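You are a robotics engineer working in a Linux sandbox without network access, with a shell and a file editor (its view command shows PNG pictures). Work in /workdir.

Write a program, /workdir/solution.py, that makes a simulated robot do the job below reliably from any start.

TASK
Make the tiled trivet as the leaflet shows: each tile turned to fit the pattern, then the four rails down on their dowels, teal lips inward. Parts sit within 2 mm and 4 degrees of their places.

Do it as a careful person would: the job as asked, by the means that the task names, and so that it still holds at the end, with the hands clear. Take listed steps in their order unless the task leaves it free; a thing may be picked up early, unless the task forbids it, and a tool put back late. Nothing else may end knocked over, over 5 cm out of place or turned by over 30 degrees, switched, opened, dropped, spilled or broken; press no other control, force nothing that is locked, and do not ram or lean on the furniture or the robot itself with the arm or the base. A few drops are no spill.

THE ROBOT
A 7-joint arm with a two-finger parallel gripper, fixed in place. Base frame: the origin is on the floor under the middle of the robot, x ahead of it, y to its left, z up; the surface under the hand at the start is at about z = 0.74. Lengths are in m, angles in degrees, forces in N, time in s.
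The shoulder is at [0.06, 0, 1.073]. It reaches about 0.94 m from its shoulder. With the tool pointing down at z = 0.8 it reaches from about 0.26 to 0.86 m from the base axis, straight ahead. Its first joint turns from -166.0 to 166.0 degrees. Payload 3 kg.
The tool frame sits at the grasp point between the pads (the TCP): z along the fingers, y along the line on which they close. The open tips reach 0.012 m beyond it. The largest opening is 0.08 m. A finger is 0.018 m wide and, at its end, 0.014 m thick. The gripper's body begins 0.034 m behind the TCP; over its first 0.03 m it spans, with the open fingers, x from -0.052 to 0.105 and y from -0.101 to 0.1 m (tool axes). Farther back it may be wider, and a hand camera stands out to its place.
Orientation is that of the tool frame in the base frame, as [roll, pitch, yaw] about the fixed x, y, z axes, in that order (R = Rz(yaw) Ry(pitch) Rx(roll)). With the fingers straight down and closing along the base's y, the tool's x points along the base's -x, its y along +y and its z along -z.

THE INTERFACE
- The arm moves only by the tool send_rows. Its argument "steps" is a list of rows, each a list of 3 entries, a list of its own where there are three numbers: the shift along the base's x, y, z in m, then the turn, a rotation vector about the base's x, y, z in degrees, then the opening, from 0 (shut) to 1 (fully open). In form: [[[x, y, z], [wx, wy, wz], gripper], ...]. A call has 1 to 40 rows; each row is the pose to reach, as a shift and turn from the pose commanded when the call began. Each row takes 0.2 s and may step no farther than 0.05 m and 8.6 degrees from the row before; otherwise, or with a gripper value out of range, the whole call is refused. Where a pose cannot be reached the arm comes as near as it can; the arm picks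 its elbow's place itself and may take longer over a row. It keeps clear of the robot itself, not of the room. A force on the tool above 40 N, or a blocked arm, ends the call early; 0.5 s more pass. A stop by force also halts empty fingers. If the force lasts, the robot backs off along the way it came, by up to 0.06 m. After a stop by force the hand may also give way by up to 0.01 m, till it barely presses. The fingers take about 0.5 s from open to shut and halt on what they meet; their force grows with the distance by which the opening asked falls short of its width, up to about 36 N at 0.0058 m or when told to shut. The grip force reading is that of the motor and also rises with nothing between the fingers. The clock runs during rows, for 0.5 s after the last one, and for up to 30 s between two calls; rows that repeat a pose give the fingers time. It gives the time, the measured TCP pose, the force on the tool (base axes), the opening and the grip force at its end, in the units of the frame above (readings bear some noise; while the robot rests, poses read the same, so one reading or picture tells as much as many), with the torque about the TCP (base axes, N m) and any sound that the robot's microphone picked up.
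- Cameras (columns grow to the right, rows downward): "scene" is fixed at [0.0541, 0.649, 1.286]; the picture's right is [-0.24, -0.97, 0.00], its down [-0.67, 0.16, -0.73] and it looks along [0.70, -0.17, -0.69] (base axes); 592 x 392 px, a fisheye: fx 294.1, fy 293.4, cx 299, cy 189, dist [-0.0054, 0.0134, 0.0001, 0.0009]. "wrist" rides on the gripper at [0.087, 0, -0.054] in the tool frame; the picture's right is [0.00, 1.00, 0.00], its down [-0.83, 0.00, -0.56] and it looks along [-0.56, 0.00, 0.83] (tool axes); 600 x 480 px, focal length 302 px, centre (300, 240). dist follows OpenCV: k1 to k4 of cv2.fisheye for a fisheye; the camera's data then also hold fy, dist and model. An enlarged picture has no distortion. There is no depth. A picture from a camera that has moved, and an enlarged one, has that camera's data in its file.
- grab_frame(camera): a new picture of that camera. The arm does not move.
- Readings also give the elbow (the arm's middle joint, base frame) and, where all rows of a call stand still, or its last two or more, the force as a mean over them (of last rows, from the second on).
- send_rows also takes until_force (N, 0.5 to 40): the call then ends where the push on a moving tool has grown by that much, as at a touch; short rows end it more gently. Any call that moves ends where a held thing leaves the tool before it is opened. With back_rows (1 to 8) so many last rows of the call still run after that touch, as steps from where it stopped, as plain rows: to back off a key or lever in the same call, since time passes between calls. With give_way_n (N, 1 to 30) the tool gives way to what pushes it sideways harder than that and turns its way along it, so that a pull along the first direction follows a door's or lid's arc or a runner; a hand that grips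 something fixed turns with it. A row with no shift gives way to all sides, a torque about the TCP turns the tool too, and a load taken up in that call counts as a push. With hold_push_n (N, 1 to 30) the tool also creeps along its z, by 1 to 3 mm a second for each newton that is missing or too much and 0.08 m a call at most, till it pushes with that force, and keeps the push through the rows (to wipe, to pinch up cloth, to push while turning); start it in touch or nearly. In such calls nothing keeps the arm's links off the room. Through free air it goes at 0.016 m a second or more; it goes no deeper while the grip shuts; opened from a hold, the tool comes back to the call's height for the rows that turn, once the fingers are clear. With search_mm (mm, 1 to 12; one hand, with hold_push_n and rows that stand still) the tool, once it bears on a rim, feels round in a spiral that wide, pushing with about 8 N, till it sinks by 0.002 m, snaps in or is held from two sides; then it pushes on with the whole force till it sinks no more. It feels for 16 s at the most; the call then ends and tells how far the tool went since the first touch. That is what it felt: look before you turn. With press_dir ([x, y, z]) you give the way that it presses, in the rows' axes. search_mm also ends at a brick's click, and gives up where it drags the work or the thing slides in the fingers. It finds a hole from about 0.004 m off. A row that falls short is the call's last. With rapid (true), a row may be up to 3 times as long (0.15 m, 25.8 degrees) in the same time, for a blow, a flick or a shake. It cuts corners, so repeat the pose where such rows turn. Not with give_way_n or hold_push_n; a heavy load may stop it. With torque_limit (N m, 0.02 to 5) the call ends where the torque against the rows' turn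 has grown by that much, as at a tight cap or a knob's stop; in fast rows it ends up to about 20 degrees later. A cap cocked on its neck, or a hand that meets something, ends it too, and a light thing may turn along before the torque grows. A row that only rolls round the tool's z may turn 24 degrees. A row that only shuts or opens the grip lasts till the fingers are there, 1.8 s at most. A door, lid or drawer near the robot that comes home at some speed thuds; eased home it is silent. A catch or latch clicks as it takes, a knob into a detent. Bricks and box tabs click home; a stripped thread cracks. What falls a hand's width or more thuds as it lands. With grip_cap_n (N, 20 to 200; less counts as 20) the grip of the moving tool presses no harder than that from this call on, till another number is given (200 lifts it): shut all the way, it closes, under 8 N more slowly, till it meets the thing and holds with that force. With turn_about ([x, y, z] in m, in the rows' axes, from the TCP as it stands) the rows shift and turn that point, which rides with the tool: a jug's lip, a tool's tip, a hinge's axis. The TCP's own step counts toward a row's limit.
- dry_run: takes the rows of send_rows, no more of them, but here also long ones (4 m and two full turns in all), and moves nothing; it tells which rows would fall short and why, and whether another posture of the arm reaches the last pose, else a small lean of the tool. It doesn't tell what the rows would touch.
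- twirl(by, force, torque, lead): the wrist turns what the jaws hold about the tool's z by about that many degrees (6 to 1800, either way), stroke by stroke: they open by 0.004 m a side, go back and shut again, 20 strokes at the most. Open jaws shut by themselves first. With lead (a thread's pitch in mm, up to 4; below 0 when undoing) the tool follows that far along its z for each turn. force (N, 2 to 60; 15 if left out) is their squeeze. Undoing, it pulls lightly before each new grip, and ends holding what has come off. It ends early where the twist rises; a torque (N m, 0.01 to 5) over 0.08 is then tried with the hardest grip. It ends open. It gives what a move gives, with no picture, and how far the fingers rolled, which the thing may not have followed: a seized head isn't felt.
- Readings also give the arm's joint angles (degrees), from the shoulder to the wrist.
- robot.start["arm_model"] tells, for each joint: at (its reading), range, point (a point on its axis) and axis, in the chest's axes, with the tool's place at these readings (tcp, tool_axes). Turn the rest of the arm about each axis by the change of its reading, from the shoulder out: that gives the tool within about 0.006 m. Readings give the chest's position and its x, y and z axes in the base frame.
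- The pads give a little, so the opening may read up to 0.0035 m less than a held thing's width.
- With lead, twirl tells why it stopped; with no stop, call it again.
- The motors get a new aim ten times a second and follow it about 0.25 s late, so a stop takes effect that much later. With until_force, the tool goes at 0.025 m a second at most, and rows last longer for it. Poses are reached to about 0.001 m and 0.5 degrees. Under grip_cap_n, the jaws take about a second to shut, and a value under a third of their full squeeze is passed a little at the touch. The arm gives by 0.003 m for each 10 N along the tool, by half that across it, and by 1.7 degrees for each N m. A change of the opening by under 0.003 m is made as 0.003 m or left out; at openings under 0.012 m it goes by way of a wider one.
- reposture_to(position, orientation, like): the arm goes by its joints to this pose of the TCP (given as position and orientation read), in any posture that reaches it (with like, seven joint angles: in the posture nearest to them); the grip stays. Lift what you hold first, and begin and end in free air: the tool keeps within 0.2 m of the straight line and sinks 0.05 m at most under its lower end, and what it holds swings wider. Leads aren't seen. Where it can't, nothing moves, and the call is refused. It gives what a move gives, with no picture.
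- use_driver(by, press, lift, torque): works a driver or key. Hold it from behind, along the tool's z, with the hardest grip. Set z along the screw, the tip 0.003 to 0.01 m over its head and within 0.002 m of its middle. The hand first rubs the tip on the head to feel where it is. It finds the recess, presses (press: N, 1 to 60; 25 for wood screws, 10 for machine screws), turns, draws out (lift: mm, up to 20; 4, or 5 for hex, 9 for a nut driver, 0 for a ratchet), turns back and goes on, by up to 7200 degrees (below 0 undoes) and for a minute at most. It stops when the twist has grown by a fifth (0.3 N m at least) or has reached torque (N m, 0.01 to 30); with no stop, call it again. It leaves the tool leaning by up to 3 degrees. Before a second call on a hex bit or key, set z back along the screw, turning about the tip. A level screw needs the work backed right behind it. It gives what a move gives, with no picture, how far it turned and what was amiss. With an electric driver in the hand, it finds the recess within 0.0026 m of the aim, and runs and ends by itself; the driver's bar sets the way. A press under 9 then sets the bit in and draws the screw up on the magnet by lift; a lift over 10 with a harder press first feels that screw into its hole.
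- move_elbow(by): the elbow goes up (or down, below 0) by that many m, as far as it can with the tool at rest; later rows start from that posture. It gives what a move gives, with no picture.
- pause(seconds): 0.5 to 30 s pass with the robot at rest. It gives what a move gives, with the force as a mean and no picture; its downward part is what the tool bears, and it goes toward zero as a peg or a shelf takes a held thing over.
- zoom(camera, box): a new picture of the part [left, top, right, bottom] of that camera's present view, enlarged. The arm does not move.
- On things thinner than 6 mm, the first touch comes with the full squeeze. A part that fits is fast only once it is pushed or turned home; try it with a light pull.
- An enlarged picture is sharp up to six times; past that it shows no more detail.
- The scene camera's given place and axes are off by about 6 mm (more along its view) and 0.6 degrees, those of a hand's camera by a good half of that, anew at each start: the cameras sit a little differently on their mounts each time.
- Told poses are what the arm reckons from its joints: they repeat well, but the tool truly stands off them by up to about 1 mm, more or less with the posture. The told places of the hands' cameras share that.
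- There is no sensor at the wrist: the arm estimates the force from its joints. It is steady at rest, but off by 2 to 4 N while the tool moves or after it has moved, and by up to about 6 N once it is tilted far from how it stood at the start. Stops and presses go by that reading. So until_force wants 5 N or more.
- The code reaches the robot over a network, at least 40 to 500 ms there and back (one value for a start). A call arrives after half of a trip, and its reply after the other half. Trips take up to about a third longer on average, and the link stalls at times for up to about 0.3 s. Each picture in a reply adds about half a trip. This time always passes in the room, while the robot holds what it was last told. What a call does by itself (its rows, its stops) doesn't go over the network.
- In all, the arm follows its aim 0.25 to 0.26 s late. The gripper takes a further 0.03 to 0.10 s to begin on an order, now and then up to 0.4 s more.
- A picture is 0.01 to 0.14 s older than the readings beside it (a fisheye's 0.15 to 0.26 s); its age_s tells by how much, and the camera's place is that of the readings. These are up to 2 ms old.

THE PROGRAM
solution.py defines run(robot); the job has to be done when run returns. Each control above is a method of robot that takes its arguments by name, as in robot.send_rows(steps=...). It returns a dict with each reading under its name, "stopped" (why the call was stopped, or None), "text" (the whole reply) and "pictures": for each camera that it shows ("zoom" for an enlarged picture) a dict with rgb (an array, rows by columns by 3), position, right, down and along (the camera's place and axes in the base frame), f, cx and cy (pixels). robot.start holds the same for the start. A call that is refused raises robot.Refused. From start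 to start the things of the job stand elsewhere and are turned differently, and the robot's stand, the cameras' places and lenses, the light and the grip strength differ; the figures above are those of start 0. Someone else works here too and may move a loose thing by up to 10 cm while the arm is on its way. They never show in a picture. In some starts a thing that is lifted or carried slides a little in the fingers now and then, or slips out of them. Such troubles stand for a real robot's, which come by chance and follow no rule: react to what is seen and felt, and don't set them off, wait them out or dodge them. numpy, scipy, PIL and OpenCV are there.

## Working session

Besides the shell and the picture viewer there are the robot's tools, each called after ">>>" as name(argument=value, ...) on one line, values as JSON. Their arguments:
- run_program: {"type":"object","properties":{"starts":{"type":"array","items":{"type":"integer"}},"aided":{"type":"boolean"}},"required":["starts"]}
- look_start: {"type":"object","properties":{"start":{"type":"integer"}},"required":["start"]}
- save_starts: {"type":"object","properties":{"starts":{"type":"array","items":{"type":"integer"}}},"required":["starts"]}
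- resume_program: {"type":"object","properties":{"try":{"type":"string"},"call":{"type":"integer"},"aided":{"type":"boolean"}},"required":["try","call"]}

Start 0 reads:
time: 0.0
position: [0.4806, -0.0662, 1.021]
orientation: [-180.0, 0.0, 180.0]
ft_force: [0.0, 0.0, 0.0]
moment: [0.0, 0.0, 0.0]
grip_width: 0.08
gripper_force: 0.1
joint angles: [-5.2, -17.4, -3.7, 145.3, -1.4, 52.0, -7.9]
elbow: [0.0441, -0.004, 1.3991]
chest position: [0.0001, -0.0, 1.0732]
chest axes: [[1.0, 0.0, 0.0], [0.0, 1.0, 0.0], [0.0, 0.0, 1.0]]
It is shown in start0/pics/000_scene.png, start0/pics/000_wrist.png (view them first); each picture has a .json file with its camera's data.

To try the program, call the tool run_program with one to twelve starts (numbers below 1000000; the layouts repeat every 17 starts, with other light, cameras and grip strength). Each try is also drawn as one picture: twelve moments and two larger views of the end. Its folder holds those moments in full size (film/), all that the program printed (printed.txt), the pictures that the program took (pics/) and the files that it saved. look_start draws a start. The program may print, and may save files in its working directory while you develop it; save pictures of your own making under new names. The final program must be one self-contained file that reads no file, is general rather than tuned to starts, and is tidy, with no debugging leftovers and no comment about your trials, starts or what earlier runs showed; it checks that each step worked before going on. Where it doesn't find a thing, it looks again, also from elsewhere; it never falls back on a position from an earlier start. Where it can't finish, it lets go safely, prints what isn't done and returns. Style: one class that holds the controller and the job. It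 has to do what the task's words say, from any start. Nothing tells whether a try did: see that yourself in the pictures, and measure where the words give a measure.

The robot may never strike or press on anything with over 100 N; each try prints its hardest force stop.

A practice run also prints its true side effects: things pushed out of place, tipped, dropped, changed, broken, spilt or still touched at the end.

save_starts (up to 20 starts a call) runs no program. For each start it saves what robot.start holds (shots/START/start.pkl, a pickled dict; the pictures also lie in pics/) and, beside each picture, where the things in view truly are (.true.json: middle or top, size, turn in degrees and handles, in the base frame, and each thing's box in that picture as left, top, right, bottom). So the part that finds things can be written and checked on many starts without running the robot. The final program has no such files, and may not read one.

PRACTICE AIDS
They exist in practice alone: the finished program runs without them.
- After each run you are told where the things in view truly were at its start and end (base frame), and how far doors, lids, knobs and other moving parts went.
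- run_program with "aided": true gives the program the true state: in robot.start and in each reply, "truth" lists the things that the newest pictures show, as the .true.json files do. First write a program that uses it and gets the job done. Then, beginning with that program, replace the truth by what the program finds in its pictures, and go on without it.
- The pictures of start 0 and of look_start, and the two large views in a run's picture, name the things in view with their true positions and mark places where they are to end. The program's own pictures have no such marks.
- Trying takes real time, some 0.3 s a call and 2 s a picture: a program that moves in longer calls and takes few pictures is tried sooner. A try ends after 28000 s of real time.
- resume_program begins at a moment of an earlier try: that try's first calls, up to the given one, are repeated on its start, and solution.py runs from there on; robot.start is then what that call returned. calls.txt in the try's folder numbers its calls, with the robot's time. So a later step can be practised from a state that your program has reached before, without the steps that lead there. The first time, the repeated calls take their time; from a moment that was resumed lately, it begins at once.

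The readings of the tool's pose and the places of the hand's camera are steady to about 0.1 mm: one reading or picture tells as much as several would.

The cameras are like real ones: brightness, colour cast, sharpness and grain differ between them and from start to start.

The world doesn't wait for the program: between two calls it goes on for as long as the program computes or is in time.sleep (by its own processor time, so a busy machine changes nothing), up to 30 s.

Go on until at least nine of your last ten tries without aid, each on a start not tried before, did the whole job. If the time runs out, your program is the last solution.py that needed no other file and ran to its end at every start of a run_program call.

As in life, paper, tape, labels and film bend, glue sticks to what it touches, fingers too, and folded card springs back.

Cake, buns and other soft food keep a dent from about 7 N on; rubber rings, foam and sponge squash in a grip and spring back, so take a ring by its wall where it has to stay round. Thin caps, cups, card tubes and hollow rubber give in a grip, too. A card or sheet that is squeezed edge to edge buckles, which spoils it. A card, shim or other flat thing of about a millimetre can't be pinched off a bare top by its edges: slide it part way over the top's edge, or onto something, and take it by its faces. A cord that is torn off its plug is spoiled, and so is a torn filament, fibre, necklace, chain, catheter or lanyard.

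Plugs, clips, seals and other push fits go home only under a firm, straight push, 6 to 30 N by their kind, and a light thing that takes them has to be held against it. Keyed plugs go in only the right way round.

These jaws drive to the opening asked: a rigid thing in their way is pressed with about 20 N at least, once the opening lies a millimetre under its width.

```bash
cd /workdir; ls -laR . | head -50; cat start0/pics/*.json
```

```text
.:
total 16
drwxr-xr-x  4 agent agent 4096 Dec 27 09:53 .
drwxr-xr-x 22 root  root  4096 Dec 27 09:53 ..
drwxr-xr-x  2 agent agent 4096 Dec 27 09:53 pics
drwxr-xr-x  3 agent agent 4096 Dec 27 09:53 start0

./pics:
total 8
drwxr-xr-x 2 agent agent 4096 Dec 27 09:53 .
drwxr-xr-x 4 agent agent 4096 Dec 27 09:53 ..

./start0:
total 12
drwxr-xr-x 3 agent agent 4096 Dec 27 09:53 .
drwxr-xr-x 4 agent agent 4096 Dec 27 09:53 ..
drwxr-xr-x 2 agent agent 4096 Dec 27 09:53 pics

./start0/pics:
total 920
drwxr-xr-x 2 agent agent   4096 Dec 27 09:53 .
drwxr-xr-x 3 agent agent   4096 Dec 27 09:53 ..
-rw-r--r-- 1 agent agent    272 Jan  1  1970 000_scene.json
-rw-r--r-- 1 agent agent 421921 Jan  1  1970 000_scene.png
-rw-r--r-- 1 agent agent    194 Jan  1  1970 000_wrist.json
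-rw-r--r-- 1 agent agent 498839 Jan  1  1970 000_wrist.png
{"position": [0.0541, 0.649, 1.286], "right": [-0.2392, -0.971, 0.0], "down": [-0.6679, 0.1646, -0.7259], "along": [0.7048, -0.1737, -0.6878], "f": 294.1, "cx": 299.0, "cy": 189.0, "fy": 293.4, "dist": [-0.0054, 0.0134, 0.0001, 0.0009], "model": "fisheye", "age_s": 0.203}{"position": [0.3941, -0.0664, 1.0752], "right": [-0.0001, 1.0, -0.0001], "down": [0.8269, 0.0002, 0.5624], "along": [0.5624, -0.0, -0.8269], "f": 301.5, "cx": 300.0, "cy": 240.0, "age_s": 0.04}
```

View /workdir/start0/pics/000_scene.png

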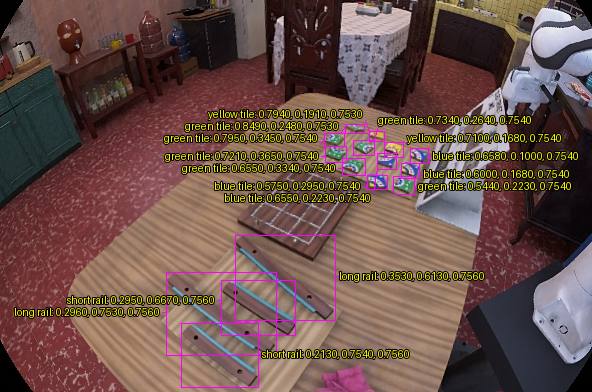

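View /workdir/start0/pics/000_wrist.png

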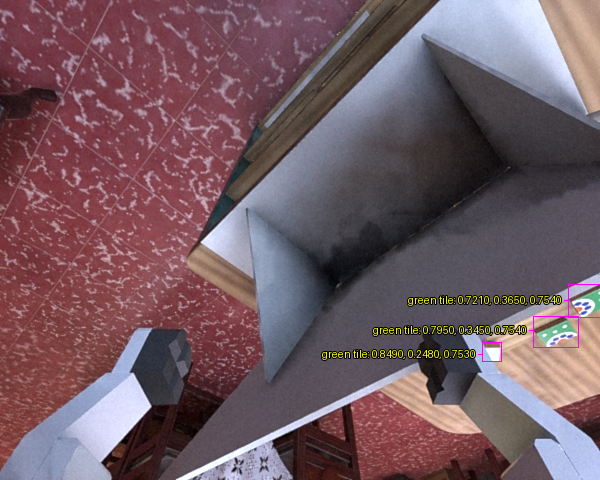

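>>> save_starts(starts=[0,1,2,3,4,5,6,7,8,9,10,11,12,13,14,15,16])

```text
shots/0: start.pkl, pics/000_scene.true.json, pics/000_wrist.true.json
shots/1: start.pkl, pics/000_scene.true.json, pics/000_wrist.true.json
shots/2: start.pkl, pics/000_scene.true.json, pics/000_wrist.true.json
shots/3: start.pkl, pics/000_scene.true.json, pics/000_wrist.true.json
shots/4: start.pkl, pics/000_scene.true.json, pics/000_wrist.true.json
shots/5: start.pkl, pics/000_scene.true.json, pics/000_wrist.true.json
shots/6: start.pkl, pics/000_scene.true.json, pics/000_wrist.true.json
shots/7: start.pkl, pics/000_scene.true.json, pics/000_wrist.true.json
shots/8: start.pkl, pics/000_scene.true.json, pics/000_wrist.true.json
shots/9: start.pkl, pics/000_scene.true.json, pics/000_wrist.true.json
shots/10: start.pkl, pics/000_scene.true.json, pics/000_wrist.true.json
shots/11: start.pkl, pics/000_scene.true.json, pics/000_wrist.true.json
shots/12: start.pkl, pics/000_scene.true.json, pics/000_wrist.true.json
shots/13: start.pkl, pics/000_scene.true.json, pics/000_wrist.true.json
shots/14: start.pkl, pics/000_scene.true.json, pics/000_wrist.true.json
start 15: the simulator could not run this start; take another
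shots/16: start.pkl, pics/000_scene.true.json, pics/000_wrist.true.json
```

>>> look_start(start=1)

```text
time: 0.0
position: [0.4918, 0.0211, 1.0688]
orientation: [-180.0, 0.0, 179.9]
ft_force: [0.0, 0.0, 0.0]
moment: [0.0, 0.0, 0.0]
grip_width: 0.0801
gripper_force: 0.0
joint angles: [2.6, -19.7, 0.2, 140.0, 0.1, 59.7, 2.8]
elbow: [0.031, -0.001, 1.398]
chest position: [-0.0, -0.0001, 1.073]
chest axes: [[1.0, 0.0, 0.0], [0.0, 1.0, 0.0], [0.0, 0.0, 1.0]]
pictures: runs/002_start1/pics/000_scene.png, runs/002_start1/pics/000_wrist.png
```

```bash
cd /workdir; ls shots/0 shots/0/pics; cat shots/0/pics/000_scene.true.json; echo; python3 -c "
import pickle
d=pickle.load(open('shots/0/start.pkl','rb'))
for k,v in d.items():
    if k=='pictures':
        for c,p in v.items(): print(c,{a:(b.shape if a=='rgb' else b) for a,b in p.items()})
    else: print(k,v)
"; nproc; free -g; python3 -c "import cv2,scipy,numpy,sys; print(cv2.__version__,scipy.__version__,numpy.__version__,sys.version)"; pip list 2>/dev/null
```

```text
shots/0:
pics
start.pkl

shots/0/pics:
000_scene.json
000_scene.png
000_scene.true.json
000_wrist.json
000_wrist.png
000_wrist.true.json
{"time_s": 0.0, "things": [{"name": "blue tile", "centre": [0.658, 0.1, 0.754], "size": [0.048, 0.048, 0.01], "yaw": -142.0, "tilt": 0, "foot_top_z": [0.749, 0.759], "box": [410, 148, 428, 163]}, {"name": "green tile", "centre": [0.734, 0.264, 0.754], "size": [0.048, 0.048, 0.01], "yaw": -58.0, "tilt": 0, "foot_top_z": [0.749, 0.759], "box": [353, 140, 374, 155]}, {"name": "green tile", "centre": [0.655, 0.334, 0.754], "size": [0.048, 0.048, 0.01], "yaw": -138.0, "tilt": 0, "foot_top_z": [0.749, 0.759], "box": [342, 158, 365, 175]}, {"name": "blue tile", "centre": [0.575, 0.295, 0.754], "size": [0.048, 0.048, 0.01], "yaw":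 -103.0, "tilt": 0, "foot_top_z": [0.749, 0.759], "box": [367, 175, 387, 189]}, {"name": "green tile", "centre": [0.849, 0.248, 0.753], "size": [0.048, 0.048, 0.01], "yaw": 21.0, "tilt": 14, "foot_top_z": [0.74, 0.766], "box": [345, 124, 364, 133]}, {"name": "yellow tile", "centre": [0.71, 0.168, 0.754], "size": [0.048, 0.048, 0.01], "yaw": 43.0, "tilt": 0, "foot_top_z": [0.749, 0.759], "box": [384, 142, 403, 157]}, {"name": "yellow tile", "centre": [0.794, 0.191, 0.753], "size": [0.048, 0.048, 0.01], "yaw": -27.0, "tilt": 15, "foot_top_z": [0.74, 0.765], "box": [369, 131, 384, 141]}, {"name": "green tile", "centre": [0.795, 0.345, 0.754], "size": [0.048, 0.048, 0.01], "yaw": 134.0, "tilt": 0, "foot_top_z": [0.749, 0.759], "box": [324, 133, 344, 146]}, {"name": "blue tile", "centre": [0.655, 0.223, 0.754], "size": [0.048, 0.048, 0.01], "yaw": 138.0, "tilt": 0, "foot_top_z": [0.749, 0.759], "box": [377, 153, 396, 169]}, {"name": "green tile", "centre": [0.544, 0.223, 0.754], "size": [0.048, 0.048, 0.01], "yaw": 133.0, "tilt": 0, "foot_top_z": [0.749, 0.759], "box": [393, 176, 414, 194]}, {"name": "green tile", "centre": [0.721, 0.365, 0.754], "size": [0.048, 0.048, 0.01], "yaw": 44.0, "tilt": 0, "foot_top_z": [0.749, 0.759], "box": [325, 146, 346, 162]}, {"name": "blue tile", "centre": [0.6, 0.168, 0.754], "size": [0.048, 0.048, 0.01], "yaw": -133.0, "tilt": 0, "foot_top_z": [0.749, 0.759], "box": [401, 163, 419, 178]}, {"name": "long rail", "centre": [0.353, 0.613, 0.756], "size": [0.26, 0.031, 0.015], "yaw": 33.0, "tilt": 0, "foot_top_z": [0.749, 0.763], "box": [235, 235, 335, 320]}, {"name": "long rail", "centre": [0.296, 0.753, 0.756], "size": [0.26, 0.031, 0.015], "yaw": 44.0, "tilt": 0, "foot_top_z": [0.749, 0.763], "box": [166, 272, 276, 355]}, {"name": "short rail",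 "centre": [0.295, 0.667, 0.756], "size": [0.159, 0.031, 0.015], "yaw": -137.0, "tilt": 0, "foot_top_z": [0.749, 0.763], "box": [221, 280, 295, 335]}, {"name": "short rail", "centre": [0.213, 0.754, 0.756], "size": [0.159, 0.031, 0.015], "yaw": -137.0, "tilt": 0, "foot_top_z": [0.749, 0.763], "box": [181, 323, 258, 387]}]}
stopped None
text time: 0.0
position: [0.4806, -0.0662, 1.021]
orientation: [-180.0, 0.0, 180.0]
ft_force: [0.0, 0.0, 0.0]
moment: [0.0, 0.0, 0.0]
grip_width: 0.08
gripper_force: 0.1
joint angles: [-5.2, -17.4, -3.7, 145.3, -1.4, 52.0, -7.9]
elbow: [0.0441, -0.004, 1.3991]
chest position: [0.0001, -0.0, 1.0732]
chest axes: [[1.0, 0.0, 0.0], [0.0, 1.0, 0.0], [0.0, 0.0, 1.0]]
time 0.0
position [0.4806, -0.0662, 1.021]
orientation [-180.0, 0.0, 180.0]
ft_force [0.0, 0.0, 0.0]
moment [0.0, 0.0, 0.0]
grip_width 0.08
gripper_force 0.1
joint angles [-5.2, -17.4, -3.7, 145.3, -1.4, 52.0, -7.9]
elbow [0.0441, -0.004, 1.3991]
chest position [0.0001, -0.0, 1.0732]
chest axes [[1.0, 0.0, 0.0], [0.0, 1.0, 0.0], [0.0, 0.0, 1.0]]
scene {'position': array([0.0541, 0.649 , 1.286 ]), 'right': array([-0.2392, -0.971 ,  0.    ]), 'down': array([-0.6679,  0.1646, -0.7259]), 'along': array([ 0.7048, -0.1737, -0.6878]), 'f': 294.1, 'cx': 299.0, 'cy': 189.0, 'fy': 293.4, 'dist': array([-0.0054,  0.0134,  0.0001,  0.0009]), 'model': 'fisheye', 'age_s': 0.203, 'rgb': (392, 592, 3)}
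wrist {'position': array([ 0.3941, -0.0664,  1.0752]), 'right': array([-1.e-04,  1.e+00, -1.e-04]), 'down': array([8.269e-01, 2.000e-04, 5.624e-01]), 'along': array([ 0.5624, -0.    , -0.8269]), 'f': 301.5, 'cx': 300.0, 'cy': 240.0, 'age_s': 0.04, 'rgb': (480, 600, 3)}
arm_model {'at': [-5.21, -17.42, -3.69, 145.34, -1.4, 52.04, -7.88], 'range': [[-164.0, 164.0], [-99.0, 99.0], [-164.0, 164.0], [6.0, 174.0], [-164.0, 164.0], [-33.0, 179.0], [-209.0, 119.0]], 'point': [[0.06, 0.0, 0.0], [0.06, 0.0, 0.0], [-0.0342, 0.0086, 0.3015], [0.0436, -0.0038, 0.3262], [0.3935, -0.0542, 0.155], [0.3935, -0.0542, 0.155], [0.4807, -0.0663, 0.0481]], 'axis': [[0.0, 0.0, 1.0], [0.0909, 0.9959, 0.0], [-0.2981, 0.0272, 0.9542], [0.1518, 0.9882, 0.0192], [0.7811, -0.108, -0.615], [0.137, 0.9906, 0.0], [0.0002, 0.0, -1.0]], 'slides': [False, False, False, False, False, False, False], 'tcp': [0.4807, -0.0663, -0.0519], 'tool_axes': [[-1.0, -0.0001, -0.0002], [-0.0001, 1.0, 0.0], [0.0002, 0.0, -1.0]]}
2
               total        used        free      shared  buff/cache   available
Mem:               3           0           3           0           0           3
Swap:              0           0           0
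4.12.0 1.16.1 2.3.5 3.13.15 (main, Aug  5 2026, 12:25:43) [GCC 15.3.0]
```

View /workdir/runs/002_start1/pics/000_scene.png

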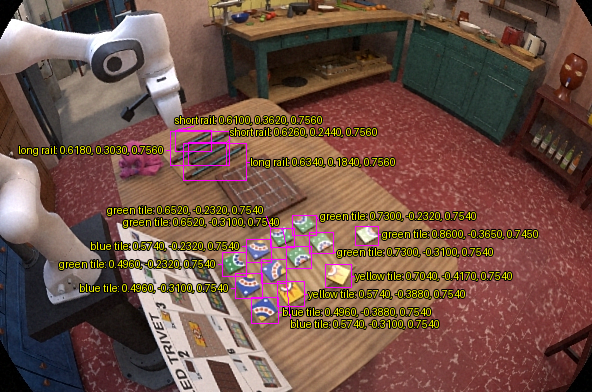

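```bash
cd /workdir; mkdir -p tmp; cat > tmp/mont.py <<'E'
import pickle,cv2,numpy as np,json
S=[0,1,2,3,4,5,6,7,8,9,10,11,12,13,14,16]
for g in range(4):
    ims=[]
    for s in S[g*4:g*4+4]:
        d=pickle.load(open(f'shots/{s}/start.pkl','rb'))
        im=d['pictures']['scene']['rgb'][:,:,::-1].copy()
        im=cv2.resize(im,None,fx=1.6,fy=1.6,interpolation=cv2.INTER_CUBIC)
        cv2.putText(im,str(s),(10,30),0,1,(0,255,255),2)
        ims.append(im)
        p=d['pictures']['scene']
        print(s,im.shape,d['position'],d['orientation'],p['position'],p['along'],p['f'],d['pictures']['wrist']['f'],d['pictures']['wrist']['rgb'].shape, p.get('model'))
    cv2.imwrite(f'tmp/m{g}.png',np.vstack([np.hstack(ims[:2]),np.hstack(ims[2:])]))
E
python3 tmp/mont.py
```

```text
0 (627, 947, 3) [0.4806, -0.0662, 1.021] [-180.0, 0.0, 180.0] [0.0541 0.649  1.286 ] [ 0.7048 -0.1737 -0.6878] 294.1 301.5 (480, 600, 3) fisheye
1 (627, 947, 3) [0.4918, 0.0211, 1.0688] [-180.0, 0.0, 179.9] [ 0.4024 -0.6466  1.4459] [ 0.4038  0.5708 -0.7149] 294.1 301.5 (480, 600, 3) fisheye
2 (627, 947, 3) [0.443, 0.1317, 1.0784] [-180.0, -0.1, -179.9] [0.0596 0.4966 1.2894] [ 0.9423 -0.3305 -0.054 ] 294.1 301.5 (480, 600, 3) fisheye
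3 (627, 947, 3) [0.3845, -0.2959, 1.0253] [180.0, 0.0, -180.0] [0.4025 0.6447 1.29  ] [ 0.4322 -0.9017  0.0123] 294.1 301.5 (480, 600, 3) fisheye
4 (627, 947, 3) [0.1896, 0.5124, 1.0442] [179.9, 0.0, 179.9] [0.3995 0.6475 1.4448] [-0.0806 -0.4403 -0.8942] 294.1 301.5 (480, 600, 3) fisheye
5 (627, 947, 3) [0.4114, 0.1049, 0.9853] [-180.0, -0.1, 180.0] [ 0.221  -0.6447  1.4476] [ 0.1761  0.8939 -0.4123] 294.1 301.5 (480, 600, 3) fisheye
6 (627, 947, 3) [0.3215, -0.3611, 1.0101] [180.0, 0.0, -180.0] [0.0488 0.646  1.4459] [-0.202  -0.6763 -0.7084] 294.1 301.5 (480, 600, 3) fisheye
7 (627, 947, 3) [0.4009, -0.1351, 1.0868] [180.0, -0.1, 180.0] [ 0.4016 -0.4955  1.2866] [ 0.2714  0.7648 -0.5842] 294.1 301.5 (480, 600, 3) fisheye
8 (627, 947, 3) [0.4121, 0.2559, 1.0655] [180.0, 0.0, -180.0] [0.4042 0.646  1.2903] [ 0.7262 -0.6861  0.0436] 294.1 301.5 (480, 600, 3) fisheye
9 (627, 947, 3) [0.2315, 0.3851, 1.0046] [179.9, 0.0, 179.9] [0.2233 0.6493 1.2852] [ 0.5597 -0.1148 -0.8207] 294.1 301.5 (480, 600, 3) fisheye
10 (627, 947, 3) [0.4345, 0.1688, 1.0315] [180.0, 0.0, -179.9] [0.0521 0.5002 1.4445] [ 0.3629  0.0317 -0.9313] 294.1 301.5 (480, 600, 3) fisheye
11 (627, 947, 3) [0.4286, 0.2274, 1.0258] [180.0, 0.0, -180.0] [ 0.2234 -0.4965  1.4468] [ 0.591   0.5937 -0.5462] 294.1 301.5 (480, 600, 3) fisheye
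12 (627, 947, 3) [0.2276, -0.3872, 1.0833] [180.0, 0.0, 180.0] [0.2248 0.4966 1.2902] [ 0.8202 -0.5715  0.0264] 294.1 301.5 (480, 600, 3) fisheye
13 (627, 947, 3) [0.4146, -0.2524, 1.0059] [-180.0, 0.0, 180.0] [0.4032 0.4992 1.2852] [ 0.5529 -0.139  -0.8216] 294.1 301.5 (480, 600, 3) fisheye
14 (627, 947, 3) [0.1627, 0.4685, 1.0757] [-180.0, 0.0, -180.0] [0.2236 0.6487 1.2856] [ 0.6168 -0.2058 -0.7598] 294.1 301.5 (480, 600, 3) fisheye
16 (627, 947, 3) [0.3903, 0.2885, 1.0695] [179.9, 0.1, -180.0] [0.2182 0.6493 1.4444] [-0.3046 -0.1169 -0.9453] 294.1 301.5 (480, 600, 3) fisheye
```

View /workdir/tmp/m0.png

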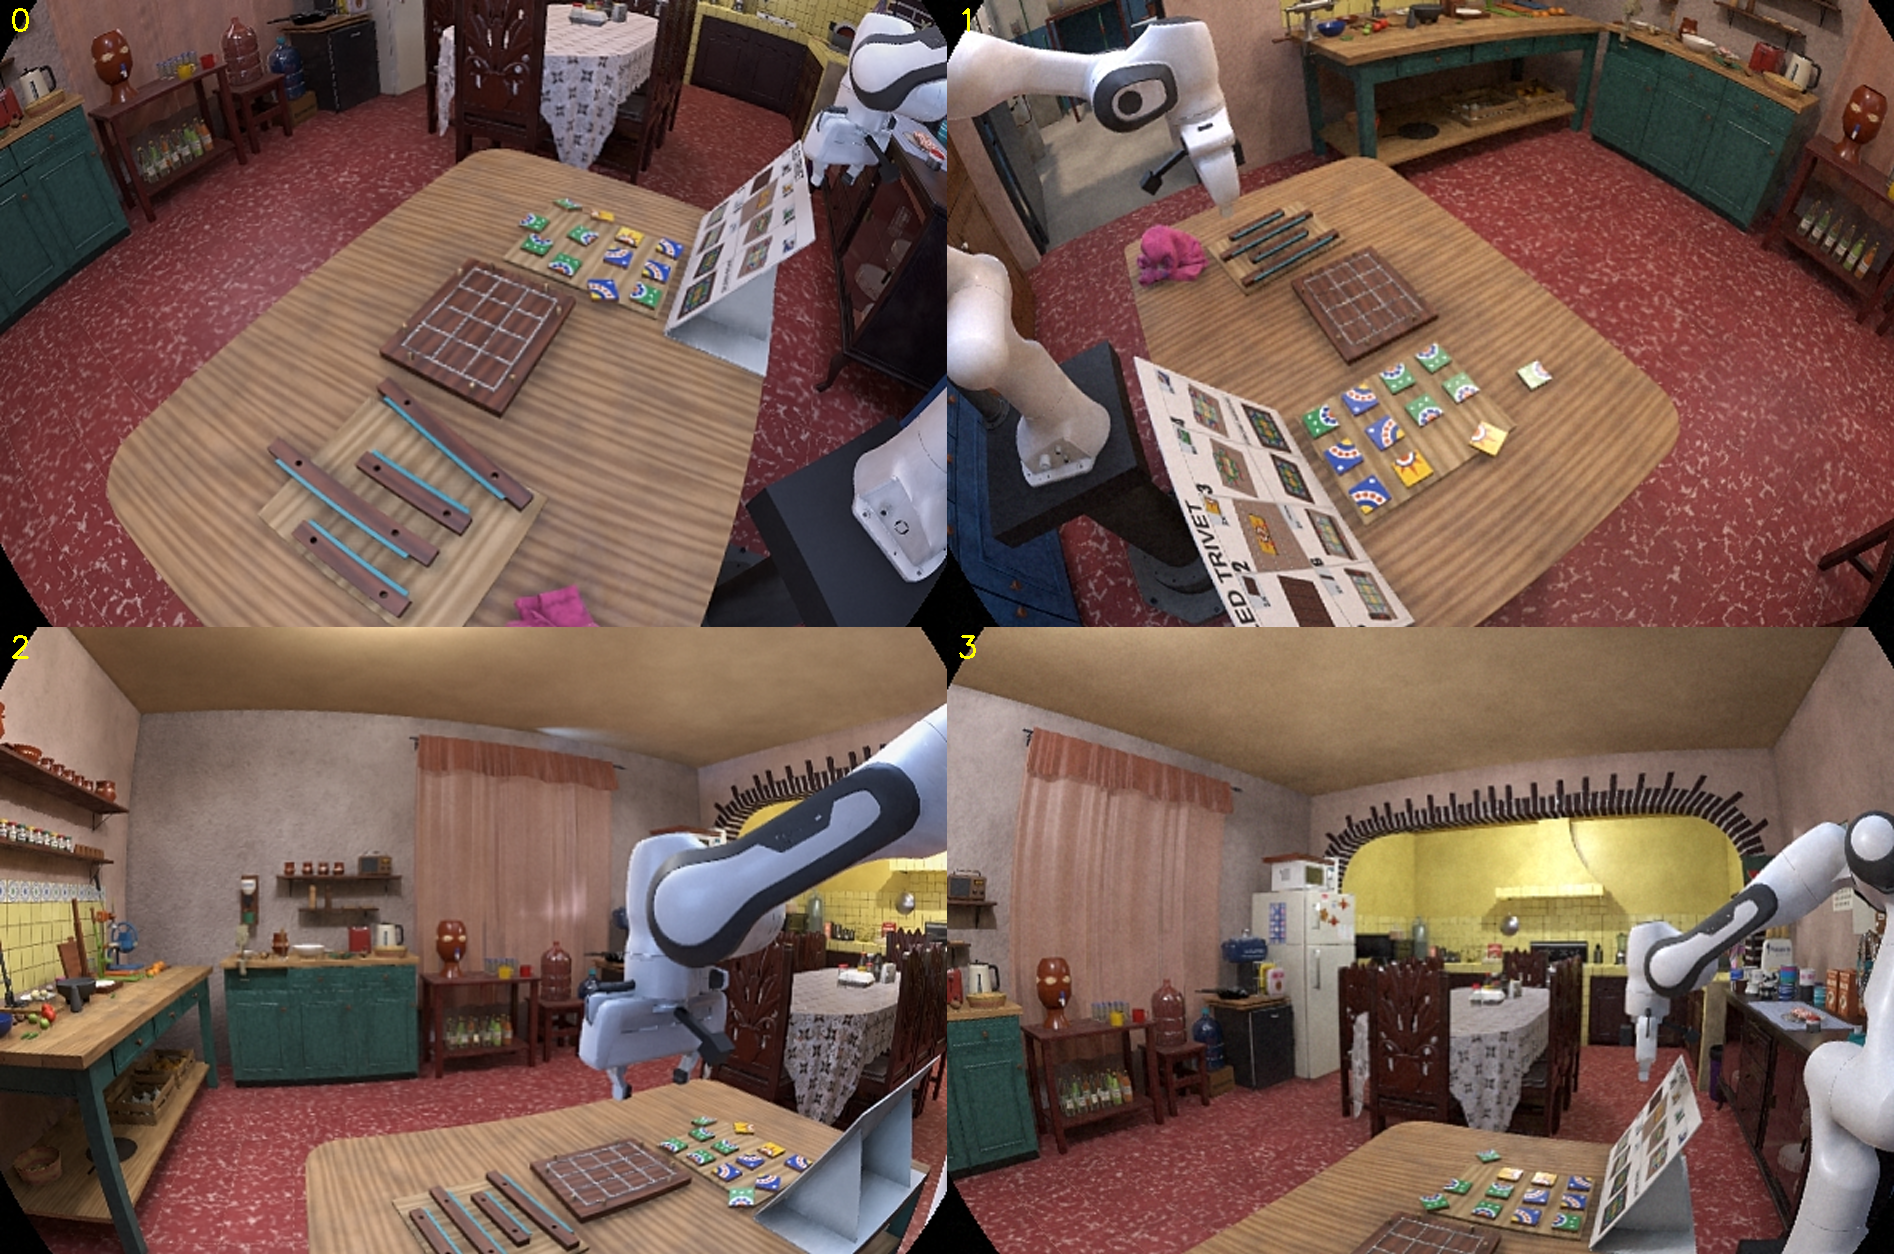

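View /workdir/tmp/m1.png

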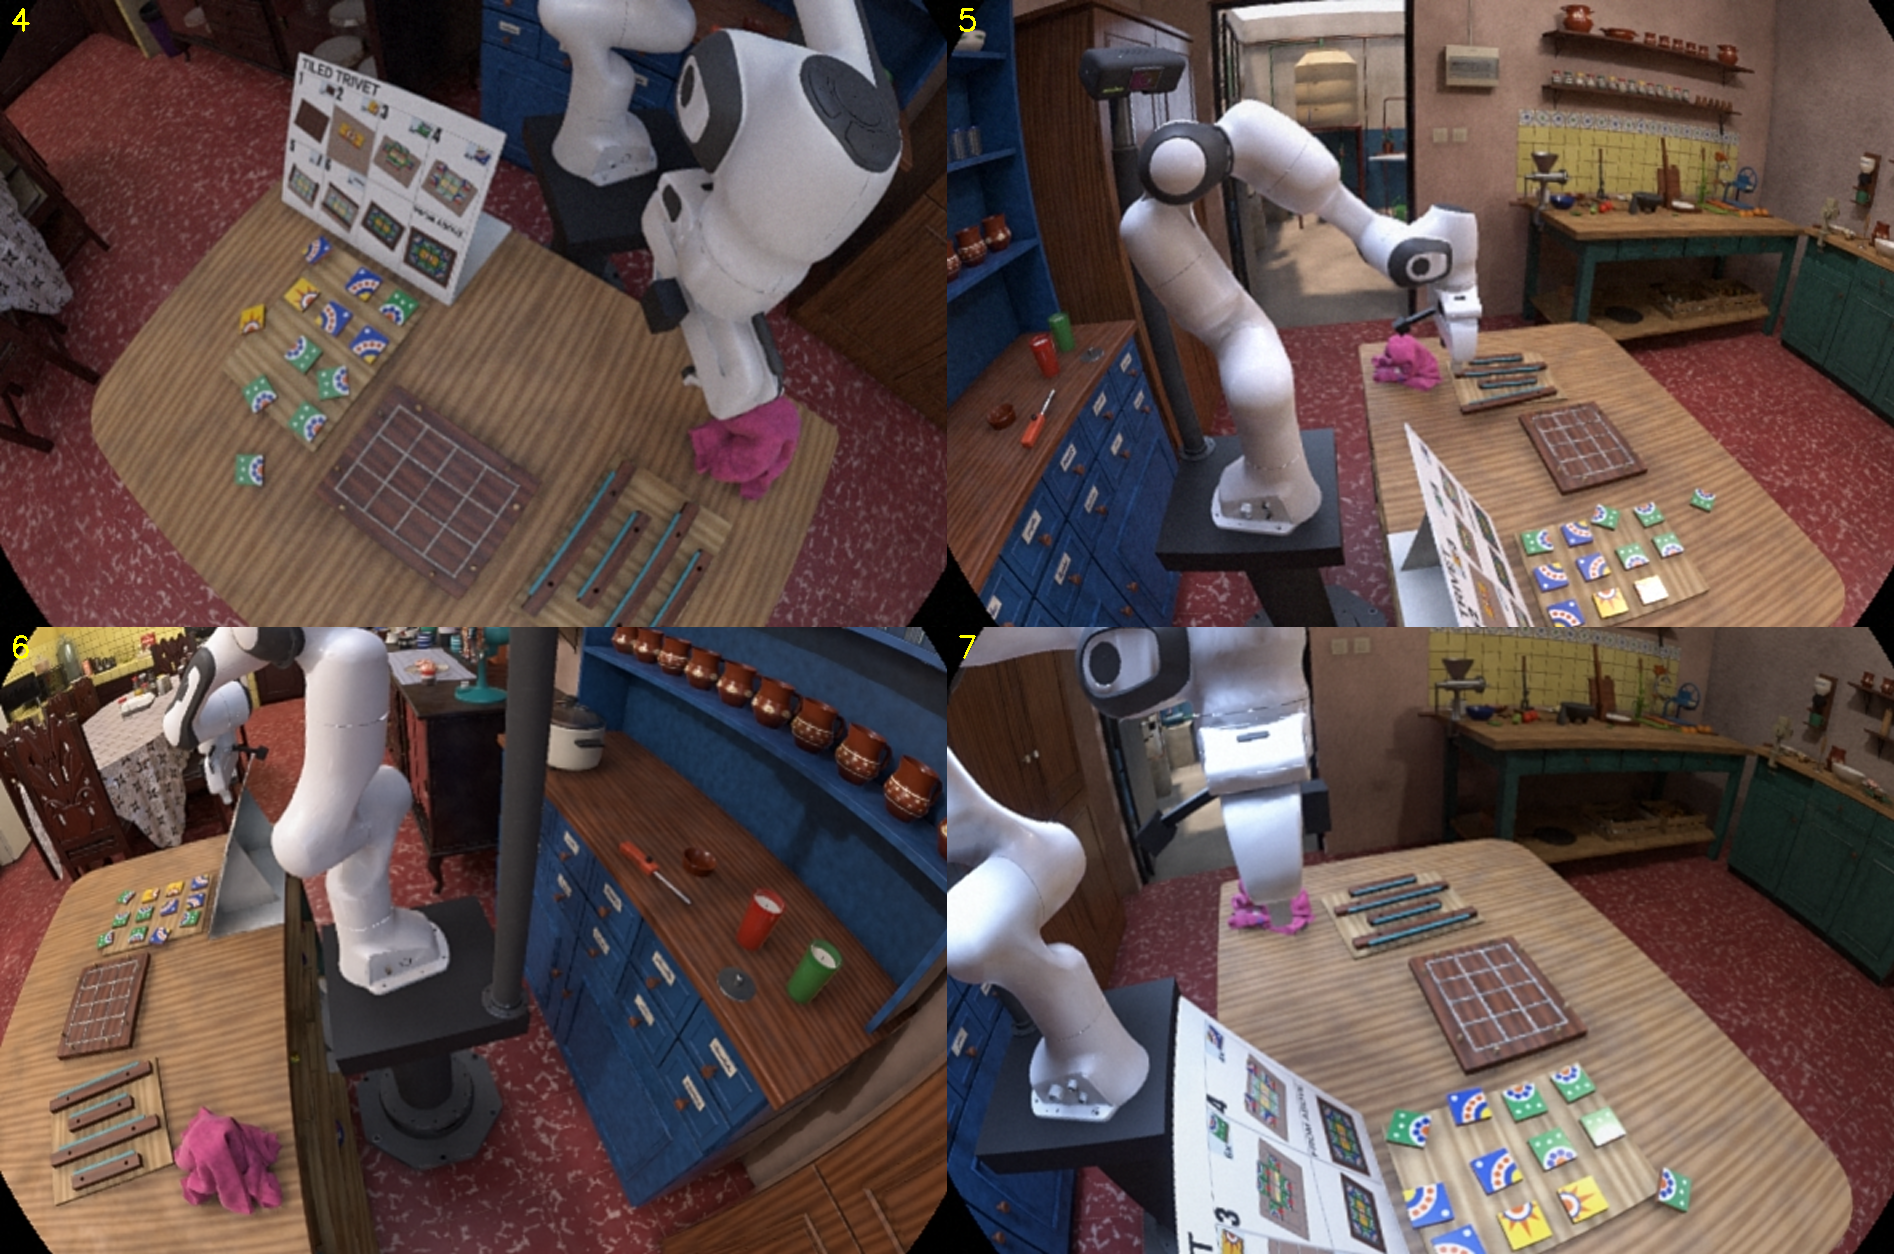

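View /workdir/tmp/m2.png

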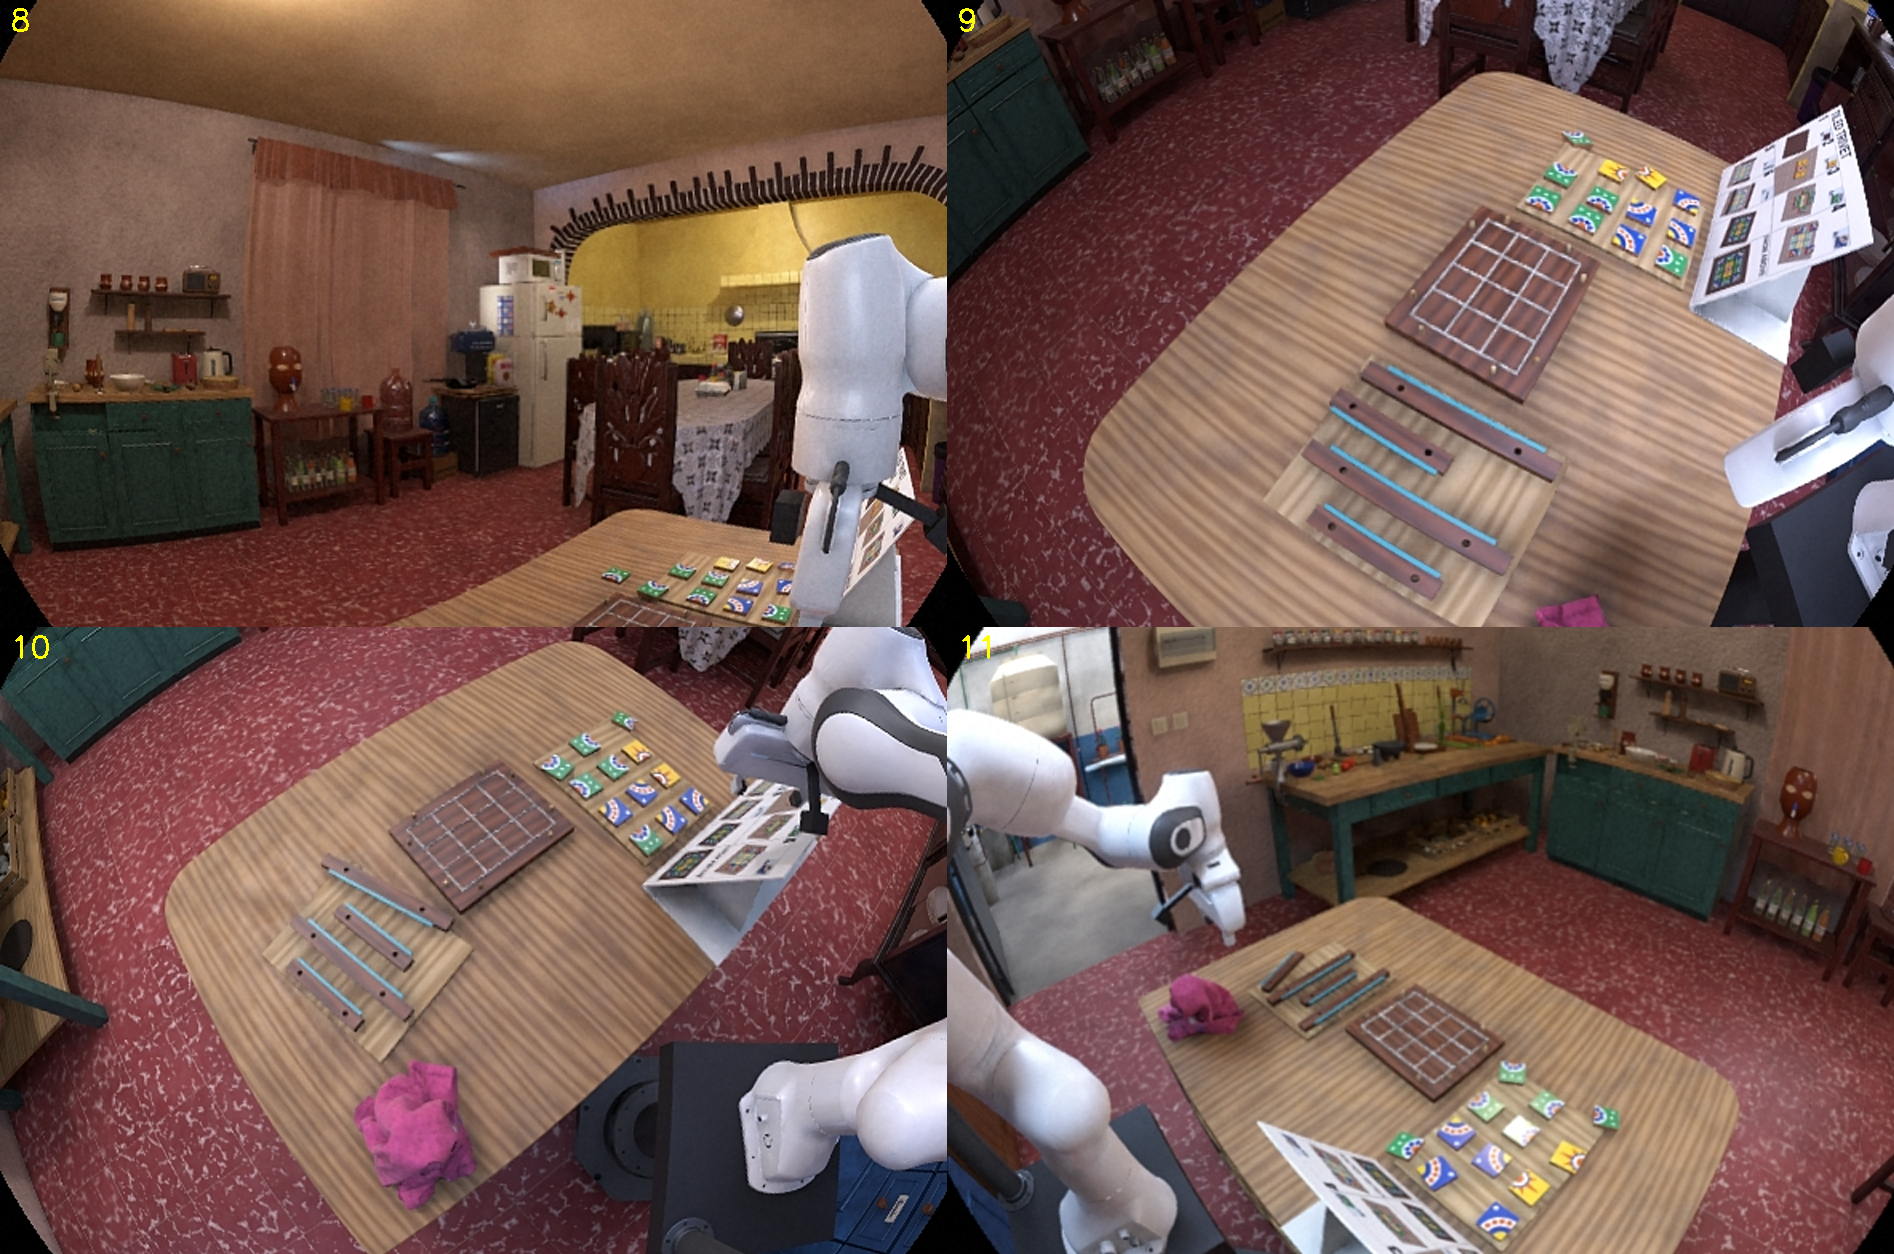

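View /workdir/tmp/m3.png

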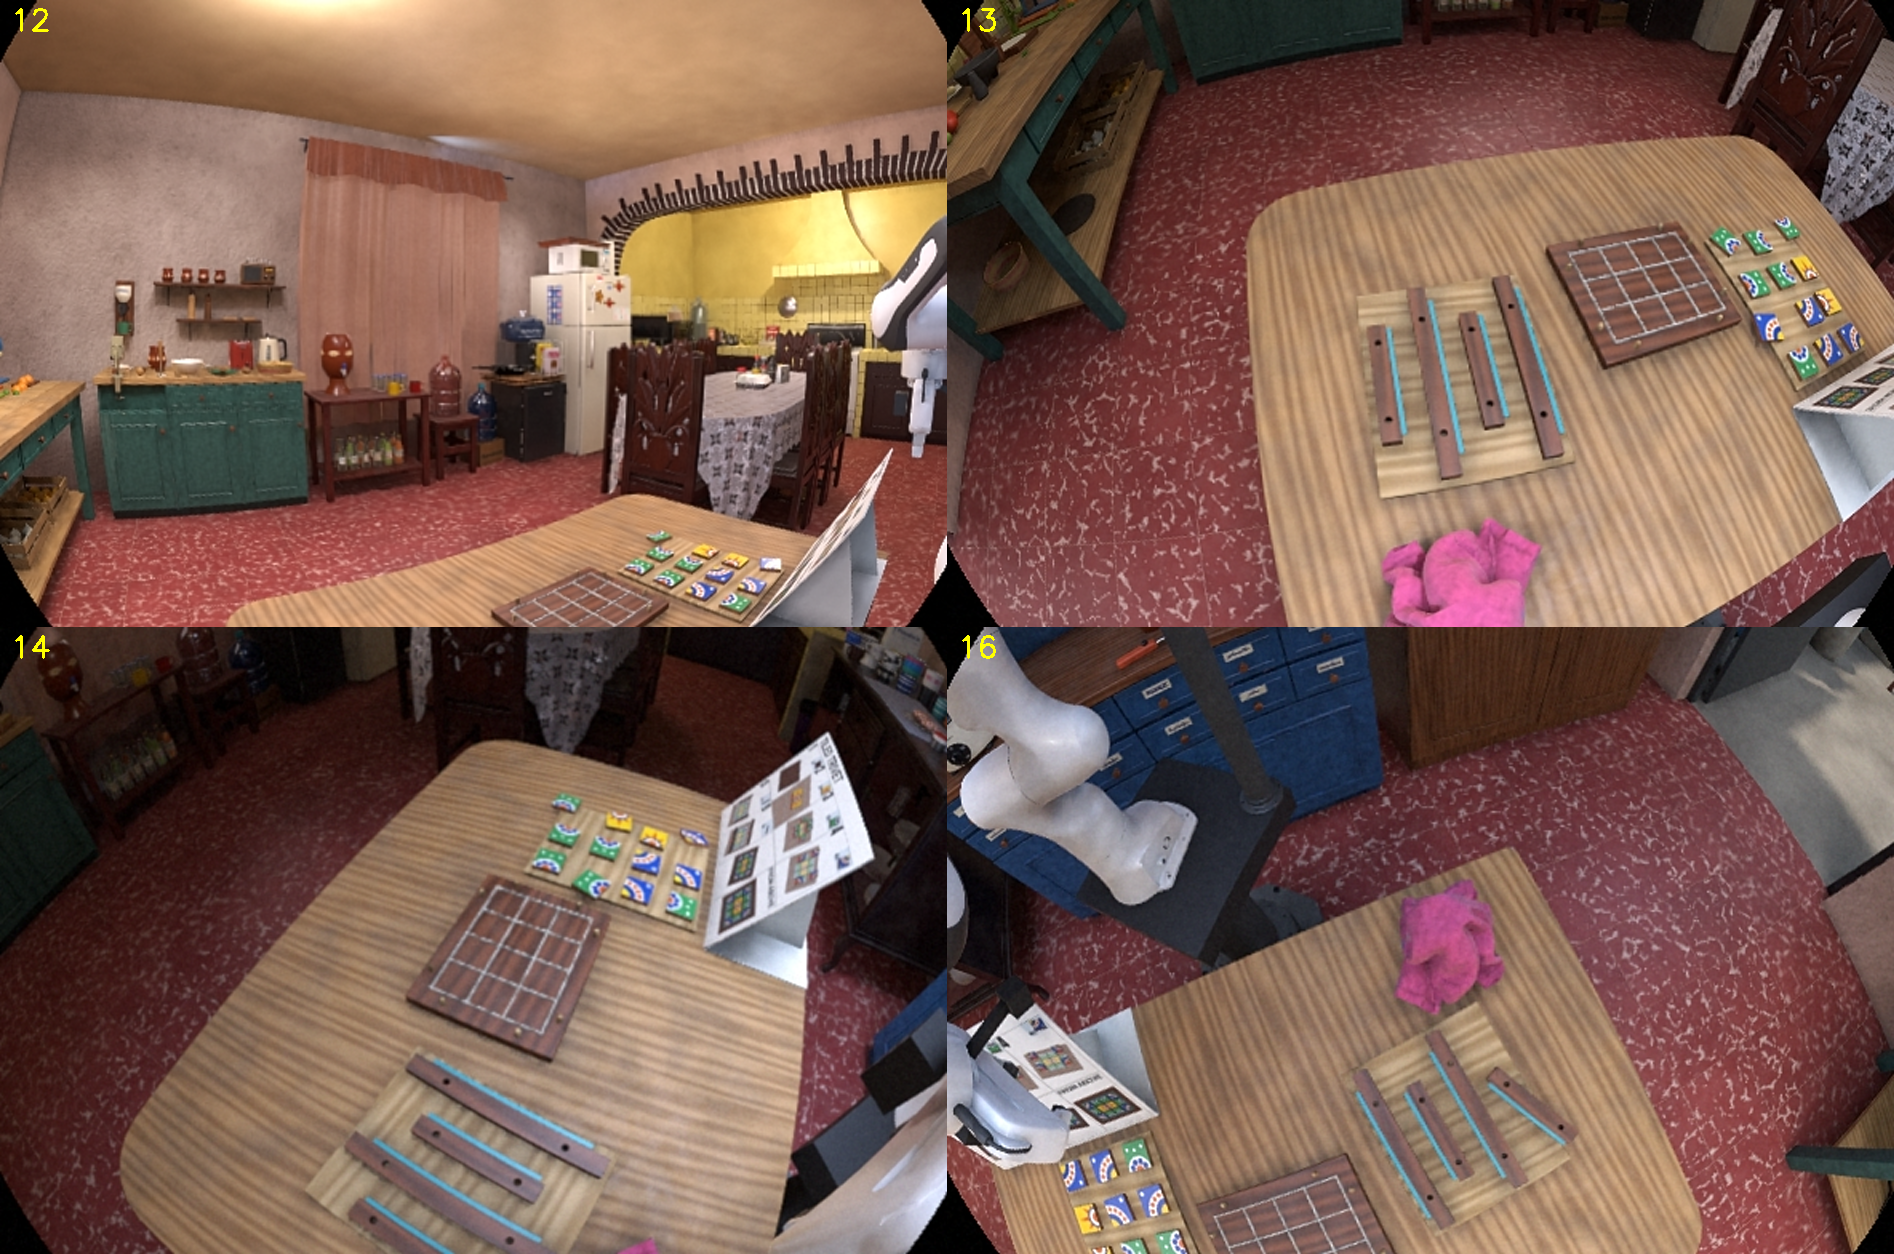

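```bash
cd /workdir; cat > tmp/tr.py <<'E'
import json,numpy as np
import cv2
S=[0,1,2,3,4,5,6,7,8,9,10,11,12,13,14,16]
ims=[]
for s in S:
    T={}
    for c in ['scene','wrist']:
        for t in json.load(open(f'shots/{s}/pics/000_{c}.true.json'))['things']:
            T[tuple(t['centre'])]=t
    im=np.full((400,300,3),255,np.uint8)
    P=lambda p:(int((p[0]+0.1)*270),int(200-p[1]*220*270/220*0.8))
    P=lambda p:(int((p[0]+0.1)*230),int(200-p[1]*230))
    cv2.circle(im,P((0,0)),4,(0,0,0),-1);cv2.circle(im,P((0,0)),int(.86*230),(200,200,200),1)
    for t in T.values():
        a=np.radians(t['yaw']);R=np.array([[np.cos(a),-np.sin(a)],[np.sin(a),np.cos(a)]])
        c=[np.array(t['centre'][:2])+R@(np.array(k)*t['size'][:2]/2) for k in[(1,1),(1,-1),(-1,-1),(-1,1)]]
        col={'blue':(255,0,0),'gree':(0,160,0),'yell':(0,200,255)}.get(t['name'][:4],(50,50,100))
        cv2.polylines(im,[np.array([P(k) for k in c])],True,col,2 if t['tilt'] else 1)
    cv2.putText(im,str(s),(5,20),0,.6,(0,0,0),2)
    ims.append(im)
    print(s,len(T),set(t['name'] for t in T.values())-{'blue tile','green tile','yellow tile','long rail','short rail'}, 'maxr %.3f'%max(np.hypot(*t['centre'][:2]) for t in T.values()),'minr %.3f'%min(np.hypot(*t['centre'][:2]) for t in T.values()), [(t['name'][:1],t['tilt'],t['foot_top_z']) for t in T.values() if t['tilt'] or abs(t['foot_top_z'][0]-.749)>.0015])
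cv2.imwrite('tmp/lay.png',np.vstack([np.hstack(ims[:6]),np.hstack(ims[6:12]),np.hstack(ims[12:]+[ims[0]*0]*2)]))
E
python3 tmp/tr.py
```

```text
0 16 set() maxr 0.884 minr 0.588 [('g', 14, [0.74, 0.766]), ('y', 15, [0.74, 0.765])]
1 16 set() maxr 0.934 minr 0.548 [('g', 0, [0.74, 0.75])]
2 16 set() maxr 0.862 minr 0.524 [('g', 12, [0.74, 0.76]), ('g', 14, [0.74, 0.766])]
3 16 set() maxr 0.819 minr 0.509 [('g', 0, [0.74, 0.75])]
4 16 set() maxr 0.914 minr 0.558 [('b', 17, [0.74, 0.767]), ('g', 0, [0.74, 0.75]), ('y', 12, [0.74, 0.764])]
5 16 set() maxr 0.904 minr 0.540 [('g', 0, [0.74, 0.75])]
6 16 set() maxr 0.845 minr 0.552 []
7 16 set() maxr 0.876 minr 0.536 [('g', 16, [0.74, 0.763])]
8 16 set() maxr 0.869 minr 0.524 [('b', 15, [0.74, 0.764]), ('g', 0, [0.74, 0.75])]
9 16 set() maxr 0.932 minr 0.610 [('g', 10, [0.74, 0.761])]
10 16 set() maxr 0.876 minr 0.576 [('g', 11, [0.74, 0.762])]
11 16 set() maxr 0.876 minr 0.526 [('g', 11, [0.74, 0.762]), ('g', 15, [0.74, 0.765])]
12 16 set() maxr 0.896 minr 0.565 [('g', 9, [0.74, 0.76])]
13 16 set() maxr 0.812 minr 0.509 []
14 16 set() maxr 0.927 minr 0.610 [('b', 13, [0.74, 0.763])]
16 16 set() maxr 0.879 minr 0.571 [('g', 14, [0.74, 0.766])]
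```

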